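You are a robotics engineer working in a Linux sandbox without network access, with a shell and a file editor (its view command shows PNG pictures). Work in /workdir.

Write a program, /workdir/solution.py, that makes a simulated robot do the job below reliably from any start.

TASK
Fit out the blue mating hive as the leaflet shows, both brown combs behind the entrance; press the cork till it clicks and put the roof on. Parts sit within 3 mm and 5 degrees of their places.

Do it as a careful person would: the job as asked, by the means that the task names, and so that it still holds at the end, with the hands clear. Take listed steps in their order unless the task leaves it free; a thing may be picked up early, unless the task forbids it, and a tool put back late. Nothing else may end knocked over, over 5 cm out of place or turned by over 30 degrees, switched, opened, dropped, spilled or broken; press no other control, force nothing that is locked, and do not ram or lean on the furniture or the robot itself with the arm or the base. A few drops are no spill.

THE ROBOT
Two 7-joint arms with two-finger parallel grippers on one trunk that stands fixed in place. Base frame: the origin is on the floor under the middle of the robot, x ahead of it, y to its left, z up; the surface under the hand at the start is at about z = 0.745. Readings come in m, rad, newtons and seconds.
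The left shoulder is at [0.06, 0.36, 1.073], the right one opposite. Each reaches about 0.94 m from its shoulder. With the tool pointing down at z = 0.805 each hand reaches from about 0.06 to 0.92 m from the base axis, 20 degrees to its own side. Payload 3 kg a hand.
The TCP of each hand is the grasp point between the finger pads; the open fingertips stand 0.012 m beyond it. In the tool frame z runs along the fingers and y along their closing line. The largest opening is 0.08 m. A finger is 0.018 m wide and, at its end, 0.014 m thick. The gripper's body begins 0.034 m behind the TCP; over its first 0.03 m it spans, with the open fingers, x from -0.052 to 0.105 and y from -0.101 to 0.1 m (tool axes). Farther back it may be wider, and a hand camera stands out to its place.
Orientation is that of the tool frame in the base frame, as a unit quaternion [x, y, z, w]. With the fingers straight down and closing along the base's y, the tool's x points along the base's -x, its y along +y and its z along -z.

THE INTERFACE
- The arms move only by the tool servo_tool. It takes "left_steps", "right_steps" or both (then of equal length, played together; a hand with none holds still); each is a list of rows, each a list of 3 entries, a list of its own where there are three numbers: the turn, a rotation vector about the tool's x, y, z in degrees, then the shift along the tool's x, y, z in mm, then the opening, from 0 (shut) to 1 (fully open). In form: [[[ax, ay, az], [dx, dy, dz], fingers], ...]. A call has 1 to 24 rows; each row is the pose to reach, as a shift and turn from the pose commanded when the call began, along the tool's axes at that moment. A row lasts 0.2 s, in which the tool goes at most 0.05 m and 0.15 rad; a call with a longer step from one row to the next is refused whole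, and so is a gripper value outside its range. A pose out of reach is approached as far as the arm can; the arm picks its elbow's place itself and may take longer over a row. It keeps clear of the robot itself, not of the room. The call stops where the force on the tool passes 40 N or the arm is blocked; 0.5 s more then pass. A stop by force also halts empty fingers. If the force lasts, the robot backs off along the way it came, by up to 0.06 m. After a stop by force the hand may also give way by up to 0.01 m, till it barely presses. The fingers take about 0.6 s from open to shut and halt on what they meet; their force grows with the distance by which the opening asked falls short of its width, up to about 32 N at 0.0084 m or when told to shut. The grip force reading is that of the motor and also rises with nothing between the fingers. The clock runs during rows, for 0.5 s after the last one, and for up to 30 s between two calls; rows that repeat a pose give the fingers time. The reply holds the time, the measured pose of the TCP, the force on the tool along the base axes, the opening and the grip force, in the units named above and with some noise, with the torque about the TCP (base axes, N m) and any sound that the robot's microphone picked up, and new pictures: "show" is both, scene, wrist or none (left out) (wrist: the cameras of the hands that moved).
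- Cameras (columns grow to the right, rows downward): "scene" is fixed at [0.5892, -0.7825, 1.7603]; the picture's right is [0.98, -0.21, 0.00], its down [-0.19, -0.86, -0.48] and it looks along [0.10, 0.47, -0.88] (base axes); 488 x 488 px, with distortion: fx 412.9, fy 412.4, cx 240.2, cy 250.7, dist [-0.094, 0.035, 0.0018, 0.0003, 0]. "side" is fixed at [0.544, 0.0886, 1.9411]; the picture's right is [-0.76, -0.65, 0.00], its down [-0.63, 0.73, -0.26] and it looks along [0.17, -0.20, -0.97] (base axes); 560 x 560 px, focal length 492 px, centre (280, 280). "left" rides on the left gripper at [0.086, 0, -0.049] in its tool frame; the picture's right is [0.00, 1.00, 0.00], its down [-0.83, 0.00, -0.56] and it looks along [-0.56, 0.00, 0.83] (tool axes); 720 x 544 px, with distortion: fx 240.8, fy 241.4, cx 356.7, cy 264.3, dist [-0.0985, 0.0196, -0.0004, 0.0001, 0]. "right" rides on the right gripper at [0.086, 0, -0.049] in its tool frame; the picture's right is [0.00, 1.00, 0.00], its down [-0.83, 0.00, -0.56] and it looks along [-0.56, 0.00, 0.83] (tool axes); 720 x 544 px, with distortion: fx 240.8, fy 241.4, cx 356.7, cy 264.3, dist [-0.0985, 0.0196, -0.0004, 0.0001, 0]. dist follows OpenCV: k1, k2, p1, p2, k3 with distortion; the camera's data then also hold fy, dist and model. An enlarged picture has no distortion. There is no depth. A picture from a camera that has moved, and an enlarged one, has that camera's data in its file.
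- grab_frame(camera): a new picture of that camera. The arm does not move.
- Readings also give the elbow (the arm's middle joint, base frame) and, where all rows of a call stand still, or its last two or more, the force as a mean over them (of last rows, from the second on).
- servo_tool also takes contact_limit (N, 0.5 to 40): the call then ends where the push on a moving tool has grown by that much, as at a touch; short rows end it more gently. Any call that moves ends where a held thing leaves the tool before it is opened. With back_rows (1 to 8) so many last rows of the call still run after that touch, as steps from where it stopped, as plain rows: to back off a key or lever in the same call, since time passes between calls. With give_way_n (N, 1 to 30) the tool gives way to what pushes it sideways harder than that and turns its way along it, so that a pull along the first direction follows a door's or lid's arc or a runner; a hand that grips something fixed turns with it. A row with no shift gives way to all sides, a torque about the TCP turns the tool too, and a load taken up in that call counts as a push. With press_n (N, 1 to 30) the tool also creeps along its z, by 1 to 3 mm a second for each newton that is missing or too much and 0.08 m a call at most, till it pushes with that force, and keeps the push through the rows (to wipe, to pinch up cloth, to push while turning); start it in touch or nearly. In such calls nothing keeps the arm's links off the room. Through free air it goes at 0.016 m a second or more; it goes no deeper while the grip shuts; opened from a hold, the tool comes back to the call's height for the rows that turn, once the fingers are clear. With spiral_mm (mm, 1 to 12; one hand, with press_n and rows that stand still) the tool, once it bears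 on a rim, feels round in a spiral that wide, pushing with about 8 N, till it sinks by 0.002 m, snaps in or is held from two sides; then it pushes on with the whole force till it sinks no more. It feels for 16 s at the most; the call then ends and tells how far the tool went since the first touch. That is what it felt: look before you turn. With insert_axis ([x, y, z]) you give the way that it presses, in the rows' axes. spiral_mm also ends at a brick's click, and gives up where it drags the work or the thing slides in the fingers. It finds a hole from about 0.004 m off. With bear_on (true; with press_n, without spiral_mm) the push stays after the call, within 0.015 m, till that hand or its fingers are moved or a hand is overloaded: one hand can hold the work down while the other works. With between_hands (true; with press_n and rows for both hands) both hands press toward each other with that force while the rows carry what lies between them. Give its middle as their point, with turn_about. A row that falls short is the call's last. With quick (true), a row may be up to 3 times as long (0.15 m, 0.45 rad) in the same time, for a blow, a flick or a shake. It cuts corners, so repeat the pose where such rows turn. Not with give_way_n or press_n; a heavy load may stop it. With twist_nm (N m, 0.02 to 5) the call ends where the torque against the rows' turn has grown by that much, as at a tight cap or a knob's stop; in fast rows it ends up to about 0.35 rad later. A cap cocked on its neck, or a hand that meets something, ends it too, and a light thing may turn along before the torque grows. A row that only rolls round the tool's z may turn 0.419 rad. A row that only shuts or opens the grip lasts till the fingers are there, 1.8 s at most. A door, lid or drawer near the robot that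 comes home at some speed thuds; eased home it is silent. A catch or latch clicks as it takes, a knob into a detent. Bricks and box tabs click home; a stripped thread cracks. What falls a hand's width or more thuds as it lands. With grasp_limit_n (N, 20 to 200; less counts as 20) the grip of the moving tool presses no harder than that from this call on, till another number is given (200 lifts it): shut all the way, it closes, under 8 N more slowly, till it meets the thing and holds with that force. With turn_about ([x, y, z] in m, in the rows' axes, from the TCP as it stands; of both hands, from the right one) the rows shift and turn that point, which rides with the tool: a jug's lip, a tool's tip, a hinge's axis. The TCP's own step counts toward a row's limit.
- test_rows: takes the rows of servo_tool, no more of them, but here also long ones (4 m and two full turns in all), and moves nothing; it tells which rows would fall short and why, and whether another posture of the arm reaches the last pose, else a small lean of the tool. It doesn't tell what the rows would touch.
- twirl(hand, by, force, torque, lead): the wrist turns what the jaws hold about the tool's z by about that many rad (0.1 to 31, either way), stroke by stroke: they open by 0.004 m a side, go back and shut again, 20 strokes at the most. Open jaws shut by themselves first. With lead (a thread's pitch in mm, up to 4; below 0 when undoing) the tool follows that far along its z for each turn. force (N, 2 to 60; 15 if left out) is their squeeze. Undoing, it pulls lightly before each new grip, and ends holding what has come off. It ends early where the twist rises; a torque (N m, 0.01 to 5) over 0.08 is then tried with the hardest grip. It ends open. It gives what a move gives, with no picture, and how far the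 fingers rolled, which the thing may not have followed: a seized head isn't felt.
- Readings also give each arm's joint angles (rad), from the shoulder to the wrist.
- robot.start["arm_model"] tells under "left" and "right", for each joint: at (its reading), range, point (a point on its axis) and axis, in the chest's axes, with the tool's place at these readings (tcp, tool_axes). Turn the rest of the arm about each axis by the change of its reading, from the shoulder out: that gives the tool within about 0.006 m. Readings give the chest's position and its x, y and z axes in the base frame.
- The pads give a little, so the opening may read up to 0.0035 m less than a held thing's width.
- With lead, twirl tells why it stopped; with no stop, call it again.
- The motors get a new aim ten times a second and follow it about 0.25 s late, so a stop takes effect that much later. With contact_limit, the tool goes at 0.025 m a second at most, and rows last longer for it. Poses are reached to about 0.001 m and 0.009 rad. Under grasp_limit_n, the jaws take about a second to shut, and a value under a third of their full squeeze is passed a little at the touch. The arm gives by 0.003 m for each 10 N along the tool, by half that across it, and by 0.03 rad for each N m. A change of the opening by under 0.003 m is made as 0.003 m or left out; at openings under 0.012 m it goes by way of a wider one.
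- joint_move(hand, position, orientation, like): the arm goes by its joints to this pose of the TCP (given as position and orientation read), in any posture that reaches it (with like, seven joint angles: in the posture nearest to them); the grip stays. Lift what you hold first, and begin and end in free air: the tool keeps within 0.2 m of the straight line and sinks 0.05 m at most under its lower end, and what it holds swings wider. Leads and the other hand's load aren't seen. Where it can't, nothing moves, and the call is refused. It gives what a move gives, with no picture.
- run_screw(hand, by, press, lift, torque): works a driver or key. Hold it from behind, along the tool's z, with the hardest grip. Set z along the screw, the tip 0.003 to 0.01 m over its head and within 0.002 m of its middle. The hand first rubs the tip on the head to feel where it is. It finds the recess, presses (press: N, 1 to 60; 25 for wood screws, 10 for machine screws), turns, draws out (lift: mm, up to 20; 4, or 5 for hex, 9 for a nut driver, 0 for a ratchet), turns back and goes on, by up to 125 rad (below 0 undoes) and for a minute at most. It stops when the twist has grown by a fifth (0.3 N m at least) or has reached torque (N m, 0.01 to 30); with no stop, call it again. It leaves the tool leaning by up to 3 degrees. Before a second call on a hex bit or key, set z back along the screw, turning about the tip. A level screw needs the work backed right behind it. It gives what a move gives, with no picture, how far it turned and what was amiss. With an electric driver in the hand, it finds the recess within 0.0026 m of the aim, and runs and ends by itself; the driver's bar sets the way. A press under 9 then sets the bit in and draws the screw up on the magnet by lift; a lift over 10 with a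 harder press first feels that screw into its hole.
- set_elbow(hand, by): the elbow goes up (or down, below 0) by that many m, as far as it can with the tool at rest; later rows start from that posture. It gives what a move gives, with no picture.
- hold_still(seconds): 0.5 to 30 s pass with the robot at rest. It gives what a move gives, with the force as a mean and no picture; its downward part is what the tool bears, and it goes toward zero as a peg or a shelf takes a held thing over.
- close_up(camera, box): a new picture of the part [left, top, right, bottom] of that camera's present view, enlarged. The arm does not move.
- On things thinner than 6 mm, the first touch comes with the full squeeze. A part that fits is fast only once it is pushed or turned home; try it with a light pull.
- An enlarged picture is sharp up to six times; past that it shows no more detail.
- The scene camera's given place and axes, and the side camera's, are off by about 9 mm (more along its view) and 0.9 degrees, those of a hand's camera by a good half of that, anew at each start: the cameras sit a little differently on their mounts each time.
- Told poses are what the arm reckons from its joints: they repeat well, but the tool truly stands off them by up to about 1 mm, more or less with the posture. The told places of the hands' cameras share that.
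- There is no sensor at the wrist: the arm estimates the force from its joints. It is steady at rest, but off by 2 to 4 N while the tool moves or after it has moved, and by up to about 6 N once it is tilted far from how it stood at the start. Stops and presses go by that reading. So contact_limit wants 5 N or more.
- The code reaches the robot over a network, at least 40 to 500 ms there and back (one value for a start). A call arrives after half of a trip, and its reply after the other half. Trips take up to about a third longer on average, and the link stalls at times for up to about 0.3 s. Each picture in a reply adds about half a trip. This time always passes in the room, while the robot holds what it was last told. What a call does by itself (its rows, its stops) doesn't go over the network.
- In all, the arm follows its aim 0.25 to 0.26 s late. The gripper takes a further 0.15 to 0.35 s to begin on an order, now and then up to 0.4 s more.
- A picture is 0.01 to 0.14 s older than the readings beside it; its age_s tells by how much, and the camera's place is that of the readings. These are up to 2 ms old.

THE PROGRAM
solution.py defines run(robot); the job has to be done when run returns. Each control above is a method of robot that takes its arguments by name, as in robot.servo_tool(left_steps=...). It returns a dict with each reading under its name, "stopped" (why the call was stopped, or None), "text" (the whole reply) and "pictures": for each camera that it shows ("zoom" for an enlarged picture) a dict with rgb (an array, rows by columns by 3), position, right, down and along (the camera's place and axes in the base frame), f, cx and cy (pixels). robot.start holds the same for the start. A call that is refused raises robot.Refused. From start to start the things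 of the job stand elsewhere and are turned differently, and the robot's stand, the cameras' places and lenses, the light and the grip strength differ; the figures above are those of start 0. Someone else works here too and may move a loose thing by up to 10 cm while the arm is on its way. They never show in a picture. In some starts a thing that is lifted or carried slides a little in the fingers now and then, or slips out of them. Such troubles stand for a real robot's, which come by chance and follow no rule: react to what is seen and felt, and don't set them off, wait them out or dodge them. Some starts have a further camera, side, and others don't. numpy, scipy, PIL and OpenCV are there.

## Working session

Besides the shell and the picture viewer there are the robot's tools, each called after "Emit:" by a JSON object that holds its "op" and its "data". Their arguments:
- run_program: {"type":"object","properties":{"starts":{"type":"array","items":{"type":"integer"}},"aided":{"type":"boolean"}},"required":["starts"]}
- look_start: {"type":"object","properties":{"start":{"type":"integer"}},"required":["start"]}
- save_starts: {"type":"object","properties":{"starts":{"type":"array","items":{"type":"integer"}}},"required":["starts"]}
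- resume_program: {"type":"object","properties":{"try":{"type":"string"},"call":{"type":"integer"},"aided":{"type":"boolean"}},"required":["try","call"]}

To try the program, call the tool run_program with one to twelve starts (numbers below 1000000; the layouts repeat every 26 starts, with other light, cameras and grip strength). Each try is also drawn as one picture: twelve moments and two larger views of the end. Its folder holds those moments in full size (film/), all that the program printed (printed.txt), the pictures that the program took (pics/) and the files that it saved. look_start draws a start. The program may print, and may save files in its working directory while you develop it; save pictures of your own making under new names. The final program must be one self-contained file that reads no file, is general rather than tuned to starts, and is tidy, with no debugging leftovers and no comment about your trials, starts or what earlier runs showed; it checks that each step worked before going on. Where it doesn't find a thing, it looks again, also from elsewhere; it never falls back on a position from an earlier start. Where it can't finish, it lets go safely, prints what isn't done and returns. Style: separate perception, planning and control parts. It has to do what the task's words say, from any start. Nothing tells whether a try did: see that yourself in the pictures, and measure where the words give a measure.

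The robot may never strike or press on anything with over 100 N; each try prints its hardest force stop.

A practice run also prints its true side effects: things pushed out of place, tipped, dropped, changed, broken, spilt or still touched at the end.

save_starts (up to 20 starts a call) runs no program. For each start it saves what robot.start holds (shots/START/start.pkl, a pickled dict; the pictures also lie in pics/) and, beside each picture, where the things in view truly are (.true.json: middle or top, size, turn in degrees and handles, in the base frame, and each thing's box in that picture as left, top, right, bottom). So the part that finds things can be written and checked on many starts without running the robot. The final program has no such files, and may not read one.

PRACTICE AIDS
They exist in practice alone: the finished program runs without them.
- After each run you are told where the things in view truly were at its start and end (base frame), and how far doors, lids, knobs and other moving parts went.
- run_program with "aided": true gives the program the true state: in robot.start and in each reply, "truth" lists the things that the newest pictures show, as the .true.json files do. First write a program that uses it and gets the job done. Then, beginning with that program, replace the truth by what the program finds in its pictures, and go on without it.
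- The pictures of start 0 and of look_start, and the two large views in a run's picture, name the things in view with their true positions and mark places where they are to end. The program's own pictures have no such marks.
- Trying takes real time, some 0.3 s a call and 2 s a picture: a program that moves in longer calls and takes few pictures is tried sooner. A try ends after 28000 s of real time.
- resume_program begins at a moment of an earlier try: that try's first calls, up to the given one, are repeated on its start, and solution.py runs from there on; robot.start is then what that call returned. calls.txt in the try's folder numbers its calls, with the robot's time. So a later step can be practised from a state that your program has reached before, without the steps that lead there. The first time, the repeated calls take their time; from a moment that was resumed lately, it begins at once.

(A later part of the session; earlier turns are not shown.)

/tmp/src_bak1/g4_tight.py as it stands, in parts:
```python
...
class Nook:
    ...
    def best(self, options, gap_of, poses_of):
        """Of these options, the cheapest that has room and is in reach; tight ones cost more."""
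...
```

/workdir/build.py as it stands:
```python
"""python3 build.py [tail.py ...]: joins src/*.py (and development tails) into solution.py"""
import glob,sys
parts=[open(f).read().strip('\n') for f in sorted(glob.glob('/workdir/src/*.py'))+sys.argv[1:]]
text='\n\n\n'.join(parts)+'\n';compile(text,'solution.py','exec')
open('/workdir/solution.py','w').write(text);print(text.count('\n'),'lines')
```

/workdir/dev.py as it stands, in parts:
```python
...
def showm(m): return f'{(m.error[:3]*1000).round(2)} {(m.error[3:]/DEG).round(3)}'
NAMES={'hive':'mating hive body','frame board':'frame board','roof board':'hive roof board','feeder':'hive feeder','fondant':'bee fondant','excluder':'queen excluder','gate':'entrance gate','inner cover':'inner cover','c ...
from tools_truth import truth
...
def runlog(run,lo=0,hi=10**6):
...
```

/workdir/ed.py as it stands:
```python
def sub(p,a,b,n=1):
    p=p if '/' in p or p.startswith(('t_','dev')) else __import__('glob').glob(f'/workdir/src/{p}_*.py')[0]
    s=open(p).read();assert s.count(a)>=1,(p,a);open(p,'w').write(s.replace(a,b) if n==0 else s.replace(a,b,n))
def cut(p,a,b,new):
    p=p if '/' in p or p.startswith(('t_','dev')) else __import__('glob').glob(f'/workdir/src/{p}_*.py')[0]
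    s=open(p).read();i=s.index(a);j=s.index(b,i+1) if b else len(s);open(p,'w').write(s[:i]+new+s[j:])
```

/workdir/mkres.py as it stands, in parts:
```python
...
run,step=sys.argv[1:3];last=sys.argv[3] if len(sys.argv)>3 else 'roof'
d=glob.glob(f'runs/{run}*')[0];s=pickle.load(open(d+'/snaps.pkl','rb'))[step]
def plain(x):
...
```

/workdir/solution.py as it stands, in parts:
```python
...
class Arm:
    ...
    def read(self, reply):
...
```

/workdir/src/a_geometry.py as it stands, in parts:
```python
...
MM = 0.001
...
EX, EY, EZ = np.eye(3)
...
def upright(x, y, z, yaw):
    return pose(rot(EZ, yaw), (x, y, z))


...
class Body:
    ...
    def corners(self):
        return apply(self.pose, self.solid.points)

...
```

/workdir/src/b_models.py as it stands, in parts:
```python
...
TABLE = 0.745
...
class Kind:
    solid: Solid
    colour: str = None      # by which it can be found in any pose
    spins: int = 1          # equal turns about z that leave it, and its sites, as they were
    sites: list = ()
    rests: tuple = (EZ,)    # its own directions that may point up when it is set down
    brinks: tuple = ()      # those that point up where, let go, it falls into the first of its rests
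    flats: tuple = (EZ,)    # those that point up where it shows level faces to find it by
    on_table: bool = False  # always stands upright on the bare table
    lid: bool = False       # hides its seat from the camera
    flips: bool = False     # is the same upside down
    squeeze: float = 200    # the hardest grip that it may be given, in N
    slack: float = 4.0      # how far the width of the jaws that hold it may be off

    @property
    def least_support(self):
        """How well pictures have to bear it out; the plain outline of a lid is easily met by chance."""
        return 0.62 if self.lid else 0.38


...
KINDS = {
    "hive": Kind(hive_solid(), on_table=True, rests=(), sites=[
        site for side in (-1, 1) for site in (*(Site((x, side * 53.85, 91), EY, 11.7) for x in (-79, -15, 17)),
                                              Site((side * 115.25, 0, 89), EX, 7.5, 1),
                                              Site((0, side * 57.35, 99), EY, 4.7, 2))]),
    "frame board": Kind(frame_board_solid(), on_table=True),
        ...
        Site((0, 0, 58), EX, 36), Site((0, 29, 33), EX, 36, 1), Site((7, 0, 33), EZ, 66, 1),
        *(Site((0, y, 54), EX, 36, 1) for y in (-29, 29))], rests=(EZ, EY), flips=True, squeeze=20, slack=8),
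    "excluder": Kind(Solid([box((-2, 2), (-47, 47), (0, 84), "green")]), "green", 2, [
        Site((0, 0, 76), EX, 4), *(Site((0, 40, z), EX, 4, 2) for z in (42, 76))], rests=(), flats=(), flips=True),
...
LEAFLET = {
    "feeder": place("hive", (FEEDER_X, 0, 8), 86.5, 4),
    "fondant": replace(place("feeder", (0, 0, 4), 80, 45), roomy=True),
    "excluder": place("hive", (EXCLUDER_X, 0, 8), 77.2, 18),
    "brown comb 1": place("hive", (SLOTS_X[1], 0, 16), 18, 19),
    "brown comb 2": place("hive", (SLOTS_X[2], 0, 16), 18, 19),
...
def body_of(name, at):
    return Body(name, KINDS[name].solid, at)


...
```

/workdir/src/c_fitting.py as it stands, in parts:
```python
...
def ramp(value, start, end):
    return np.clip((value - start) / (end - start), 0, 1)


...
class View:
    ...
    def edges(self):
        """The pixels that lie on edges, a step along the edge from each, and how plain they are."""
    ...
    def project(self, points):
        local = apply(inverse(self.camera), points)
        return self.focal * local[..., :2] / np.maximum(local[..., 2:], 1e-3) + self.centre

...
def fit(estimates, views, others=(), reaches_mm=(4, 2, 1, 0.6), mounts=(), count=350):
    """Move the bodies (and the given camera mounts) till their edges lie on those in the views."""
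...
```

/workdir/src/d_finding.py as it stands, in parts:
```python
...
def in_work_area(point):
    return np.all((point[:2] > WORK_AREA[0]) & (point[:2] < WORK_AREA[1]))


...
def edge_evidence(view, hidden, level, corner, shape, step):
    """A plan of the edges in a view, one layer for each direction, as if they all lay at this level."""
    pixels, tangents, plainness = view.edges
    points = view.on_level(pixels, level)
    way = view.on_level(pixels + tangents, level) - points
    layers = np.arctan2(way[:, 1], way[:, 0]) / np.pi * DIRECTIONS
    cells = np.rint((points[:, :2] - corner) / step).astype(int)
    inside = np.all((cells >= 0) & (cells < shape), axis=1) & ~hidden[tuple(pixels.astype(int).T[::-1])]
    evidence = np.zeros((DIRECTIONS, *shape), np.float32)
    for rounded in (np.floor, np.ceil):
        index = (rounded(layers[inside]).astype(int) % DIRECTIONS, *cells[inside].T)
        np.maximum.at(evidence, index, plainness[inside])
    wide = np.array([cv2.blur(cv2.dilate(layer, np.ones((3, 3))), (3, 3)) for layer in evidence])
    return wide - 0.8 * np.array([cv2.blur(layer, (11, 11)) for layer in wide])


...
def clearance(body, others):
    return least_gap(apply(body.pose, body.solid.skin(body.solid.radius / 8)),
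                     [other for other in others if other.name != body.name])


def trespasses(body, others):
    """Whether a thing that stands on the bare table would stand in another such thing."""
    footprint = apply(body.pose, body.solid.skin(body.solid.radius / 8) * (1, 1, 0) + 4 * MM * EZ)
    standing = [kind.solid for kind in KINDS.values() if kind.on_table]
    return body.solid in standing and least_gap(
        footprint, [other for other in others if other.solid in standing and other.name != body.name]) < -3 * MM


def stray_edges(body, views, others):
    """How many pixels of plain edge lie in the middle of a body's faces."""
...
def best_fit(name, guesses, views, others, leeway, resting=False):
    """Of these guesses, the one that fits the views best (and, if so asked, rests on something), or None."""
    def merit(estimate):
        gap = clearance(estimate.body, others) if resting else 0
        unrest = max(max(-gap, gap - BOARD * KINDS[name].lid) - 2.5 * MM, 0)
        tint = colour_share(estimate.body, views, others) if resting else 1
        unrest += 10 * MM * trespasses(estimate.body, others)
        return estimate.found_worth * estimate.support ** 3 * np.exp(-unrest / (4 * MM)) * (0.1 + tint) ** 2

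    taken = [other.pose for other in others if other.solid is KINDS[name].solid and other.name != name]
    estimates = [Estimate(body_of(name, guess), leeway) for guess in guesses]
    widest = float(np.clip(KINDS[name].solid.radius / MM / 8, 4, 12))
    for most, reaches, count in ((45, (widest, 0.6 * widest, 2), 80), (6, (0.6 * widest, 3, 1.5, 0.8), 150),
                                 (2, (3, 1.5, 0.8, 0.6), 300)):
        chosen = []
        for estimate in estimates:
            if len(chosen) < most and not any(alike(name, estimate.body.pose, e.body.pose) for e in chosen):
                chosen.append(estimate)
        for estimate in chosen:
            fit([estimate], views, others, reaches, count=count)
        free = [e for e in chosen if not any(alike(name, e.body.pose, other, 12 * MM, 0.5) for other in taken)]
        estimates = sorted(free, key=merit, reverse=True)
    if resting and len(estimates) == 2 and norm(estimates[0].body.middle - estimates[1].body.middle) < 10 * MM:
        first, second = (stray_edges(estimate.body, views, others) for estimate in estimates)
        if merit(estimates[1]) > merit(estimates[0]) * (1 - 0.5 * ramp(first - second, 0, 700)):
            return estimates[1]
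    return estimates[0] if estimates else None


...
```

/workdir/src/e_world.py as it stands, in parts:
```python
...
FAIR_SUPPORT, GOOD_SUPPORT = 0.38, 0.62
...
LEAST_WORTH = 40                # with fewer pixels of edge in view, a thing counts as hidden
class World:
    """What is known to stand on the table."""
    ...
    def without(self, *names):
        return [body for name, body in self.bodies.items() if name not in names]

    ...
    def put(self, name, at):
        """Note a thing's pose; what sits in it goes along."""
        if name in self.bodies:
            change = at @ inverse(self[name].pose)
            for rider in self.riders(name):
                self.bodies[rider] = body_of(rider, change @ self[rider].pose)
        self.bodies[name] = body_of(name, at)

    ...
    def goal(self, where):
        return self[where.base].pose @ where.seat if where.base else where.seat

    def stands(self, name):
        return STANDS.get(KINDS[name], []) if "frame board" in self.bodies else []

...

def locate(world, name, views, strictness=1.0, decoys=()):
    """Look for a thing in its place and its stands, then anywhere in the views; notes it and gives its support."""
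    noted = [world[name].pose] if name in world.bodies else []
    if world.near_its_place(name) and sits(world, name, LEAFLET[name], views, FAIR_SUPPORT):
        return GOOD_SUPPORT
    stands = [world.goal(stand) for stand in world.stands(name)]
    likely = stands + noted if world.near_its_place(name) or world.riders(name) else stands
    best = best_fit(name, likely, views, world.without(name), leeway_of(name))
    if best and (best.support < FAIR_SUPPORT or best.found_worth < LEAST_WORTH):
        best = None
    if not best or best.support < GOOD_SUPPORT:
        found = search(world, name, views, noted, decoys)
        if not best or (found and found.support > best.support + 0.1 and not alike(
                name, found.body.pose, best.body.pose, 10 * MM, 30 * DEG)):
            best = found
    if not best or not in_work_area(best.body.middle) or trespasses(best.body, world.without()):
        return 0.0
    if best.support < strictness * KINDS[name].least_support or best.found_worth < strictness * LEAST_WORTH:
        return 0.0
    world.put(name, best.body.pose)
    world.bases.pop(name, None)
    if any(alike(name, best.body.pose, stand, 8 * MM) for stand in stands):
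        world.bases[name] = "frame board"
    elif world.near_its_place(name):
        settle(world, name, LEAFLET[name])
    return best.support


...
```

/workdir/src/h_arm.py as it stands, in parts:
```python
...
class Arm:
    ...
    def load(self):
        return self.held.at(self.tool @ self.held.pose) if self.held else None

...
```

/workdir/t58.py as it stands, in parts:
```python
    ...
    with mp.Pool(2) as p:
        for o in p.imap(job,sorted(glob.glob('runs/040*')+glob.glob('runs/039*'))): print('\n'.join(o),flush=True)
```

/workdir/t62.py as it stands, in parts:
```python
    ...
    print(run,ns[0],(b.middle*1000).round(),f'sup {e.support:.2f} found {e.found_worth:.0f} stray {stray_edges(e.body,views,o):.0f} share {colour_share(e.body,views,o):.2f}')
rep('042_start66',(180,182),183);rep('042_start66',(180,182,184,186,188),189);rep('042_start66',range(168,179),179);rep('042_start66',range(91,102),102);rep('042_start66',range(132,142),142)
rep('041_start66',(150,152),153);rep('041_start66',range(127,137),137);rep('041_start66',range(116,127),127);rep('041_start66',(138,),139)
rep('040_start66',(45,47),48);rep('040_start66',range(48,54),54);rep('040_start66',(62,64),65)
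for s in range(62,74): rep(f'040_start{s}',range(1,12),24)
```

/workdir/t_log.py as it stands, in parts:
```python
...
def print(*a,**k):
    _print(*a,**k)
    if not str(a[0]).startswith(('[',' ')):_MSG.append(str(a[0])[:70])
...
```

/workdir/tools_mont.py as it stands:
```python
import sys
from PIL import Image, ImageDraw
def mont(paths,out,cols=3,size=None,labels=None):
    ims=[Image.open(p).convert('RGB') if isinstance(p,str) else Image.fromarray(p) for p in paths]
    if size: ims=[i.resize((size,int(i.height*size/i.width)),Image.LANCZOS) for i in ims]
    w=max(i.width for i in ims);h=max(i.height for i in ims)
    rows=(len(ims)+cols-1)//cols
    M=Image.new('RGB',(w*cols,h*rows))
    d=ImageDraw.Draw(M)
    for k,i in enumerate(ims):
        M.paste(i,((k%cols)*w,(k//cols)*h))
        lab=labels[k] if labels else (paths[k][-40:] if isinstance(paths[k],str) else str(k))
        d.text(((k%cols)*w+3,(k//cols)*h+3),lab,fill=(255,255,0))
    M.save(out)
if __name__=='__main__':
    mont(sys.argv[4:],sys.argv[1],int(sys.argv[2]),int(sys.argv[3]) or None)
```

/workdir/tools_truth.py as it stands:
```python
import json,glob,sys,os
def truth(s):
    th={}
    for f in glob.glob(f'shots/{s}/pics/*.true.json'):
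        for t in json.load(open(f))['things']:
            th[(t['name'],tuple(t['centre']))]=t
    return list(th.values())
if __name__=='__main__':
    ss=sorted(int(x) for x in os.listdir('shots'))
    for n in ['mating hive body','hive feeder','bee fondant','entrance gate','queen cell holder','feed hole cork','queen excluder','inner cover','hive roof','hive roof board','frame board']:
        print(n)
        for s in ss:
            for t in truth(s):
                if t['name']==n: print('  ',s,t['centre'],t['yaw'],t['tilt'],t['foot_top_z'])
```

```bash
cd /workdir && python3 - <<'E'
from ed import *
sub('b','''    squeeze: float = 200 ''','''    plain: bool = False     # has no lines or marks on its faces
    squeeze: float = 200 ''')
sub('b','''for y in (-29, 29))], rests=(EZ, EY), flips=True, squeeze=20, slack=8),''','''for y in (-29, 29))],
                    rests=(EZ, EY), flips=True, plain=True, squeeze=20, slack=8),''')
sub('d','''        pixels, tangents, plainness = view.edges
        sides =''','''        corners = view.project(body.corners)
        near = np.all((view.edges[0] > corners.min(0)) & (view.edges[0] < corners.max(0)), axis=1)
        pixels, tangents, plainness = (values[near] for values in view.edges)
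        sides =''')
sub('d','''            fit([estimate], views, others, reaches, count=count)
''','''            fit([estimate], views, others, reaches, count=count)
            if resting and KINDS[name].plain:
                marks = stray_edges(estimate.body, views, others) / (estimate.found_worth + 1)
                estimate.found_worth *= ramp(marks, 6, 2)
''')
E
cat > t63.py <<'E'
from dev import *
def rep(run,ns,strict=1):
    V,ms=runlog(run,min(ns),max(ns));views=[V[n] for n in ns if n in V];w=views[-1].world;t=time.time()
    r=locate(w,'fondant',views,strict);print(run,ns[0],round(r,2),(w['fondant'].middle*1000).round() if r else '',round(time.time()-t,1))
rep('042_start66',(180,182));rep('042_start66',range(168,179),.6);rep('042_start66',range(91,102),.6);rep('042_start66',range(120,132),.6);rep('042_start66',range(132,142))
rep('041_start66',(150,152));rep('041_start66',range(127,137));rep('041_start66',range(116,127),.6)
rep('040_start66',(45,47));rep('040_start66',range(48,54));rep('040_start66',(62,64));rep('040_start66',range(91,103),.6);rep('040_start66',range(121,133),.6);rep('040_start66',range(162,173),.6)
E
python3 t63.py
```

```text
042_start66 180 0.0  5.7
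042_start66 168 0.38 [ 683. -183.  780.] 6.9
042_start66 91 0.33 [856. 259. 785.] 8.1
042_start66 120 0.28 [849. 160. 777.] 6.7
042_start66 132 0.44 [916. 218. 792.] 8.6
041_start66 150 0.8 [ 646. -605.  790.] 2.6
041_start66 127 0.67 [ 678. -246.  803.] 14.6
041_start66 116 0.29 [ 691. -267.  791.] 8.0
040_start66 45 0.8 [ 663. -529.  791.] 2.7
040_start66 48 0.74 [ 663. -529.  791.] 4.8
040_start66 62 0.96 [ 644. -515.  790.] 3.0
040_start66 91 0.63 [ 678. -246.  803.] 8.4
040_start66 121 0.6 [ 679. -240.  784.] 7.5
040_start66 162 0.7 [ 680. -257.  804.] 7.9
```

```bash
cd /workdir && python3 - <<'E'
from ed import *
sub('e','''    if not best or not in_work_area(best.body.middle) or trespasses(best.body, world.without()):
        return 0.0
    if best.support < strictness * KINDS[name].least_support or best.found_worth < strictness * LEAST_WORTH:
        return 0.0
''','''    if not best or not credible(world, best, strictness):
        return 0.0
''')
sub('e','''def locate(''','''def credible(world, estimate, strictness):
    """Whether a fit is borne out well enough, and lies where a thing can."""
    body = estimate.body
    if not in_work_area(body.middle) or trespasses(body, world.without()):
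        return False
    if estimate.support < GOOD_SUPPORT and not KINDS[body.name].on_table and clearance(
            body, world.without(*world.unsure)) < -8 * MM:
        return False
    return min(estimate.support / KINDS[body.name].least_support, estimate.found_worth / LEAST_WORTH) >= strictness


def locate(''')
E
python3 t63.py; sed -n '/def gaps/,/^$/p' src/a_geometry.py; awk 'length>120{print FILENAME": "FNR}' src/*.py
```

```text
042_start66 180 0.0  6.0
042_start66 168 0.38 [ 683. -183.  780.] 7.3
042_start66 91 0.33 [856. 259. 785.] 7.9
042_start66 120 0.28 [849. 160. 777.] 6.6
042_start66 132 0.0  8.3
041_start66 150 0.8 [ 646. -605.  790.] 2.4
041_start66 127 0.67 [ 678. -246.  803.] 14.0
041_start66 116 0.29 [ 691. -267.  791.] 7.9
040_start66 45 0.8 [ 663. -529.  791.] 2.9
040_start66 48 0.74 [ 663. -529.  791.] 5.1
040_start66 62 0.96 [ 644. -515.  790.] 3.1
040_start66 91 0.63 [ 678. -246.  803.] 8.9
040_start66 121 0.6 [ 679. -240.  784.] 7.4
040_start66 162 0.7 [ 680. -257.  804.] 7.7
    def gaps(self, points, reach):
        """How far each point (in the solid's frame) stands off it, up to reach."""
        flat = points.reshape(-1, 3)
        result = np.full(len(flat), reach)
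        near = np.flatnonzero(np.all((flat > self.low - reach) & (flat < self.high + reach), axis=1))
        for piece in self.pieces if len(near) else ():
            result[near] = np.minimum(result[near], (flat[near] @ piece.normals.T - piece.offsets).max(1))
        return result.reshape(points.shape[:-1])
```

```bash
cd /workdir && cat > t64.py <<'E'
from dev import *
w=World();w.put('frame board',upright(0.7,-0.5,TABLE,0));w.put('hive',upright(0.7,0,TABLE,0))
for n in LEAFLET:
    print(n,[round(clearance(body_of(n,w.goal(s)),w.without())/MM,1) for s in w.stands(n)],end=' ')
    w.put(n,w.goal(LEAFLET[n]));print('seat',round(clearance(w[n],w.without())/MM,1))
import re
for d in sorted(glob.glob('runs/040*')):
    S=pickle.load(open(d+'/snaps.pkl','rb'))['feeder'];B=[body_of(k,T) for k,T in S['poses'].items()]
    print(d,[(b.name,round(c/MM)) for b in B if (c:=clearance(b,B))<-4*MM])
E
python3 t64.py
```

```text
feeder [] seat 0.0
fondant [] seat 0.0
excluder [np.float64(-9.0)] seat 0.0
brown comb 1 [np.float64(1.5), np.float64(1.5), np.float64(1.5), np.float64(1.5), np.float64(1.5)] seat 0.7
brown comb 2 [np.float64(1.5), np.float64(1.5), np.float64(1.5), np.float64(1.5), np.float64(1.5)] seat 0.7
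yellow frame 1 [np.float64(1.5), np.float64(1.5), np.float64(1.5), np.float64(1.5), np.float64(1.5)] seat 0.7
yellow frame 2 [np.float64(1.5), np.float64(1.5), np.float64(1.5), np.float64(1.5), np.float64(1.5)] seat 0.7
yellow frame 3 [np.float64(1.5), np.float64(1.5), np.float64(1.5), np.float64(1.5), np.float64(1.5)] seat 0.7
gate [np.float64(-6.8), np.float64(-6.8)] seat 0.3
inner cover [] seat 0.0
cell holder [np.float64(-16.2)] seat -1.8
cork [np.float64(-11.0)] seat -2.4
roof [] seat -3.0
runs/040_start62 [('gate', -7), ('cell holder', -17), ('cork', -10), ('excluder', -9), ('roof', -6), ('roof board', -10)]
runs/040_start63 [('cork', -10), ('excluder', -9)]
runs/040_start64 [('gate', -7), ('cell holder', -17), ('cork', -10), ('excluder', -9)]
runs/040_start65 [('cell holder', -17), ('cork', -10), ('excluder', -9), ('roof', -6), ('roof board', -6)]
runs/040_start66 [('cork', -10), ('excluder', -9)]
runs/040_start67 [('cell holder', -17), ('cork', -11), ('excluder', -9), ('roof', -6), ('roof board', -7)]
runs/040_start68 [('cell holder', -17), ('cork', -11), ('excluder', -11)]
runs/040_start69 [('cork', -9), ('excluder', -9)]
runs/040_start70 [('cell holder', -17), ('cork', -11), ('excluder', -9)]
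runs/040_start71 [('gate', -7), ('cork', -10), ('excluder', -9)]
runs/040_start72 [('gate', -7), ('cell holder', -17), ('cork', -10), ('excluder', -9), ('roof', -4), ('roof board', -5)]
runs/040_start73 [('cork', -12), ('excluder', -10)]
```

```bash
cd /workdir && python3 - <<'E'
from ed import *
cut('e','def credible','def locate(','''def credible(world, estimate, strictness):
    """Whether a fit is borne out well enough, and lies where the thing can."""
    body, kind = estimate.body, KINDS[estimate.body.name]
    sunk = kind.plain and estimate.support < GOOD_SUPPORT and clearance(body, world.without()) < -8 * MM
    if sunk or trespasses(body, world.without()) or not in_work_area(body.middle):
        return False
    return min(estimate.support / kind.least_support, estimate.found_worth / LEAST_WORTH) >= strictness


''')
E
python3 t63.py; awk 'length>120{print FILENAME": "FNR}' src/*.py; python3 build.py t_log.py; grep -h "locate" runs/040*/printed.txt | grep -v " 0.00" | awk '{print}' | grep -oE "locate [a-z ]+[0-9]? 0\.[0-9]+ +[a-z ]*\[ *[0-9]+\. +-?[0-9]+\." | awk '{x=$(NF-1); gsub(/[\[.]/,"",x); print x}' | sort -n | sed -n '1,3p;$p'
```

```text
042_start66 180 0.0  6.2
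042_start66 168 0.38 [ 683. -183.  780.] 7.4
042_start66 91 0.33 [856. 259. 785.] 8.2
042_start66 120 0.28 [849. 160. 777.] 7.1
042_start66 132 0.0  9.8
041_start66 150 0.8 [ 646. -605.  790.] 2.8
041_start66 127 0.67 [ 678. -246.  803.] 17.2
041_start66 116 0.29 [ 691. -267.  791.] 10.7
040_start66 45 0.8 [ 663. -529.  791.] 3.3
040_start66 48 0.74 [ 663. -529.  791.] 5.5
040_start66 62 0.96 [ 644. -515.  790.] 3.4
040_start66 91 0.63 [ 678. -246.  803.] 11.1
040_start66 121 0.6 [ 679. -240.  784.] 8.6
040_start66 162 0.7 [ 680. -257.  804.] 8.4
3247 lines
511
567
567
1103
```

```bash
cd /workdir && python3 build.py && python3 - <<'E'
import ast,re,collections
src=open('solution.py').read();tree=ast.parse(src)
defs=collections.Counter();uses=collections.Counter()
for n in ast.walk(tree):
    if isinstance(n,(ast.FunctionDef,ast.ClassDef)): defs[n.name]+=1
    elif isinstance(n,ast.Name): (uses if isinstance(n.ctx,ast.Load) else defs)[n.id]+=1
    elif isinstance(n,ast.Attribute): (uses if isinstance(n.ctx,ast.Load) else defs)[n.attr]+=1
    elif isinstance(n,(ast.Import,ast.ImportFrom)):
        for a in n.names: defs[a.asname or a.name]+=1
print([d for d in defs if not uses[d] and not d.startswith('__')])
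# unused locals / args
for f in ast.walk(tree):
    if isinstance(f,ast.FunctionDef):
        st={n.id for n in ast.walk(f) if isinstance(n,ast.Name) and isinstance(n.ctx,ast.Store)}|{a.arg for a in f.args.args}
        ld={n.id for n in ast.walk(f) if isinstance(n,ast.Name) and isinstance(n.ctx,ast.Load)}
        u=st-ld-{'_','self'}
        if u: print(f.name,u)
print(re.findall(r'open\(|pickle|truth|\btrial|\bdebug|start \d',src))
E
cat src/a_geometry.py | head -60; sed -n 1,20p src/b_models.py; sed -n 186,262p src/b_models.py
```

```text
3116 lines
['_']
scan {'score'}
['trial', 'trial', 'trial', 'trial', 'trial', 'trial', 'trial', 'trial', 'trial', 'trial', 'trial', 'trial', 'trial', 'trial']
import copy
import contextlib
import functools
import itertools
from dataclasses import dataclass, field, replace

import cv2
import numpy as np
from scipy import ndimage
from scipy.optimize import least_squares
from scipy.spatial import ConvexHull
from scipy.spatial.transform import Rotation

# ======================================================================================
# Geometry: rigid poses (4 x 4, metres) and solids made of convex pieces
# ======================================================================================

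MM = 0.001
DEG = np.pi / 180
EX, EY, EZ = np.eye(3)


def pose(rotation=None, position=(0, 0, 0)):
    result = np.eye(4)
    if rotation is not None:
        result[:3, :3] = rotation
    result[:3, 3] = position
    return result


def shift(x=0.0, y=0.0, z=0.0):
    return pose(None, (x, y, z))


def rot(axis, angle=1.0):
    return Rotation.from_rotvec(np.asarray(axis, float) * angle).as_matrix()


def rotvec(rotation):
    return Rotation.from_matrix(rotation[:3, :3]).as_rotvec()


def inverse(frame):
    return pose(frame[:3, :3].T, -frame[:3, :3].T @ frame[:3, 3])


def apply(frame, points):
    return np.asarray(points) @ frame[:3, :3].T + frame[:3, 3]


def apply_all(frames, points):
    return points @ frames[:, :3, :3].transpose(0, 2, 1) + frames[:, None, :3, 3]


def moved(frame, offset):
    return pose(frame[:3, :3], frame[:3, 3] + offset)


def unit(vector):
    vector = np.asarray(vector, float)
# ======================================================================================
# Models: the things of the job and the gripper (millimetres, origin at the bottom's middle)
# ======================================================================================

TABLE = 0.745
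BOARD = 12 * MM
ROUND = 24          # turns about its axis that stand for a round thing's


@dataclass
class Colour:
    """A hue, and the saturations and brightnesses from which a pixel begins to count and counts fully."""
    hue: float
    spread: float
    saturation: tuple
    brightness: tuple = (8, 20)
    stands_out: bool = True     # from the wood around it


COLOURS = {
                            *(Site((x, 0, 18), EY, 4, 1) for x in (-13, 13)),
                            *(Site((x, 0, 26), EZ, 52, 1.5) for x in (-13, 13))],
                 rests=(rot(EX, -65 * DEG) @ EZ, -EY), flats=(),
                 brinks=(unit((0, 0.03, 1)), unit((0.47, 0.85, 0.24)), unit((-0.47, 0.85, 0.24)))),
    "inner cover": Kind(cover_solid(), sites=[Site((1, 0, 14), EY, 14), Site((18, 0, 14), EY, 14, 1)], lid=True),
    "cell holder": Kind(Solid([turned([(2, 0), (3.6, 2.2), (4.5, 5.5), (5, 12), (5, 21)], "wax"),
                               turned([(5.2, 21), (5.2, 30)], "cup"), turned([(12, 30), (12, 33)], "purple"),
                               turned([(7, 33), (7, 45), (6, 46)], "purple")]), "purple", ROUND,
                        [Site((0, 0, 43.5), EX, 14, step=90), Site((0, 0, 41), EX, 14, 0.3, step=7.5),
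                         Site((0, 0, 41), EX, 14, 2.3, 4.4, 7.5), Site((0, 0, 31.5), EX, 24, 3)],
                        rests=(rot(EY, 74 * DEG) @ EZ,), flats=()),
    "cork": Kind(Solid([turned([(8.7, 0), (10.2, 5), (10.2, 11)], "cork"),
                        turned([(14.9, 11), (14.9, 24.5), (13.4, 26)], "cork")]), None, ROUND,
                 [Site((0, 0, 19), EX, 29.8), Site((0, 0, 5), EX, 20.4, 2)], rests=(EZ, EX), flats=(EZ, -EZ)),
    "roof": Kind(Solid([box((-127.2, 127.2), (-68, 68), (0, 43), "grey"), box((-128, 128), (-69, 69), (43, 44), "tin"),
                        bevelled((-45, 45), (-8, 8), (43.9, 63), 3, "handle")]), None, 2,
                 [Site((0, 0, 53), EY, 16), Site((18, 0, 53), EY, 16, 1.5)], lid=True),
}


@dataclass(eq=False)
class Place:
    """Where a part goes: what it goes into (None for the open table) and its pose there."""
    base: str
    seat: np.ndarray
    entry: float = 0.0      # how far above its seat the part meets the narrowest spot
    drop: float = 2 * MM    # how far it may slide into its seat by itself
    roomy: bool = False     # the seat's walls don't centre the part
    wide: tuple = (0, 0, 0)  # how far it keeps to the side, in the base's axes, on its way down to that spot


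def place(base, position_mm, entry_mm, drop_mm, turn=None):
    return Place(base, pose(turn, np.multiply(position_mm, MM)), entry_mm * MM, drop_mm * MM)


# The leaflet's steps.
LEAFLET = {
    "feeder": place("hive", (FEEDER_X, 0, 8), 86.5, 4),
    "fondant": replace(place("feeder", (0, 0, 4), 80, 45), roomy=True),
    "excluder": place("hive", (EXCLUDER_X, 0, 8), 77.2, 18),
    "brown comb 1": place("hive", (SLOTS_X[1], 0, 16), 18, 19),
    "brown comb 2": place("hive", (SLOTS_X[2], 0, 16), 18, 19),
    "yellow frame 1": place("hive", (SLOTS_X[0], 0, 16), 18, 19),
    "yellow frame 2": place("hive", (SLOTS_X[3], 0, 16), 18, 19),
    "yellow frame 3": place("hive", (SLOTS_X[4], 0, 16), 18, 19),
    "gate": replace(place("hive", (ENTRANCE_X, -62, 8), 31.2, 16), wide=-2.5 * MM * EY),
    "inner cover": place("hive", (0, 0, 94.5), 5.5, 2),
    "cell holder": place("inner cover", (ENTRANCE_X, 0, -24), 30, 10),
    "cork": place("inner cover", (FEEDER_X, 0, -5), 11, 2),
    "roof": place("hive", (0, 0, 85), 15, 2),
}

# The stands on the frame board: the parts are looked for there first, and can be put there to take a new grip.
RACK = [place("frame board", (x, RACK_Y, 20), 70, 4) for x in RACK_X]
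STANDS = {
    KINDS["excluder"]: [place("frame board", (-116, RACK_Y, 12), 23, 4)],
    BROWN_COMB: RACK,
    YELLOW_FRAME: RACK,
    KINDS["gate"]: [place("frame board", (-82.5, -107.5, 12), 15, 8, rot(EZ, turn)) for turn in (0, np.pi)],
    KINDS["cell holder"]: [place("frame board", (-54.5, -45, 16), 30, 10)],
    KINDS["cork"]: [place("frame board", (-111, -45, 35), 11, 4)],
}


def body_of(name, at):
    return Body(name, KINDS[name].solid, at)


def twins_of(name, at):
    """All poses in which the thing looks and works as it does at this one."""
    count = KINDS[name].spins
    if count == ROUND:
        level = np.cross(at[:3, 2], EZ) if np.sin(tilt_of(at)) > 0.2 else np.cross(EY, at[:3, 2])
        at = pose(np.column_stack([unit(level), np.cross(at[:3, 2], unit(level)), at[:3, 2]]), at[:3, 3])
    overturned = pose(rot(EX, np.pi), EZ * KINDS[name].solid.high[2])
    return np.array([at @ pose(rot(EZ, 2 * np.pi * k / count)) @ flip
                     for flip in (np.eye(4), overturned)[:1 + KINDS[name].flips] for k in range(count)])
```

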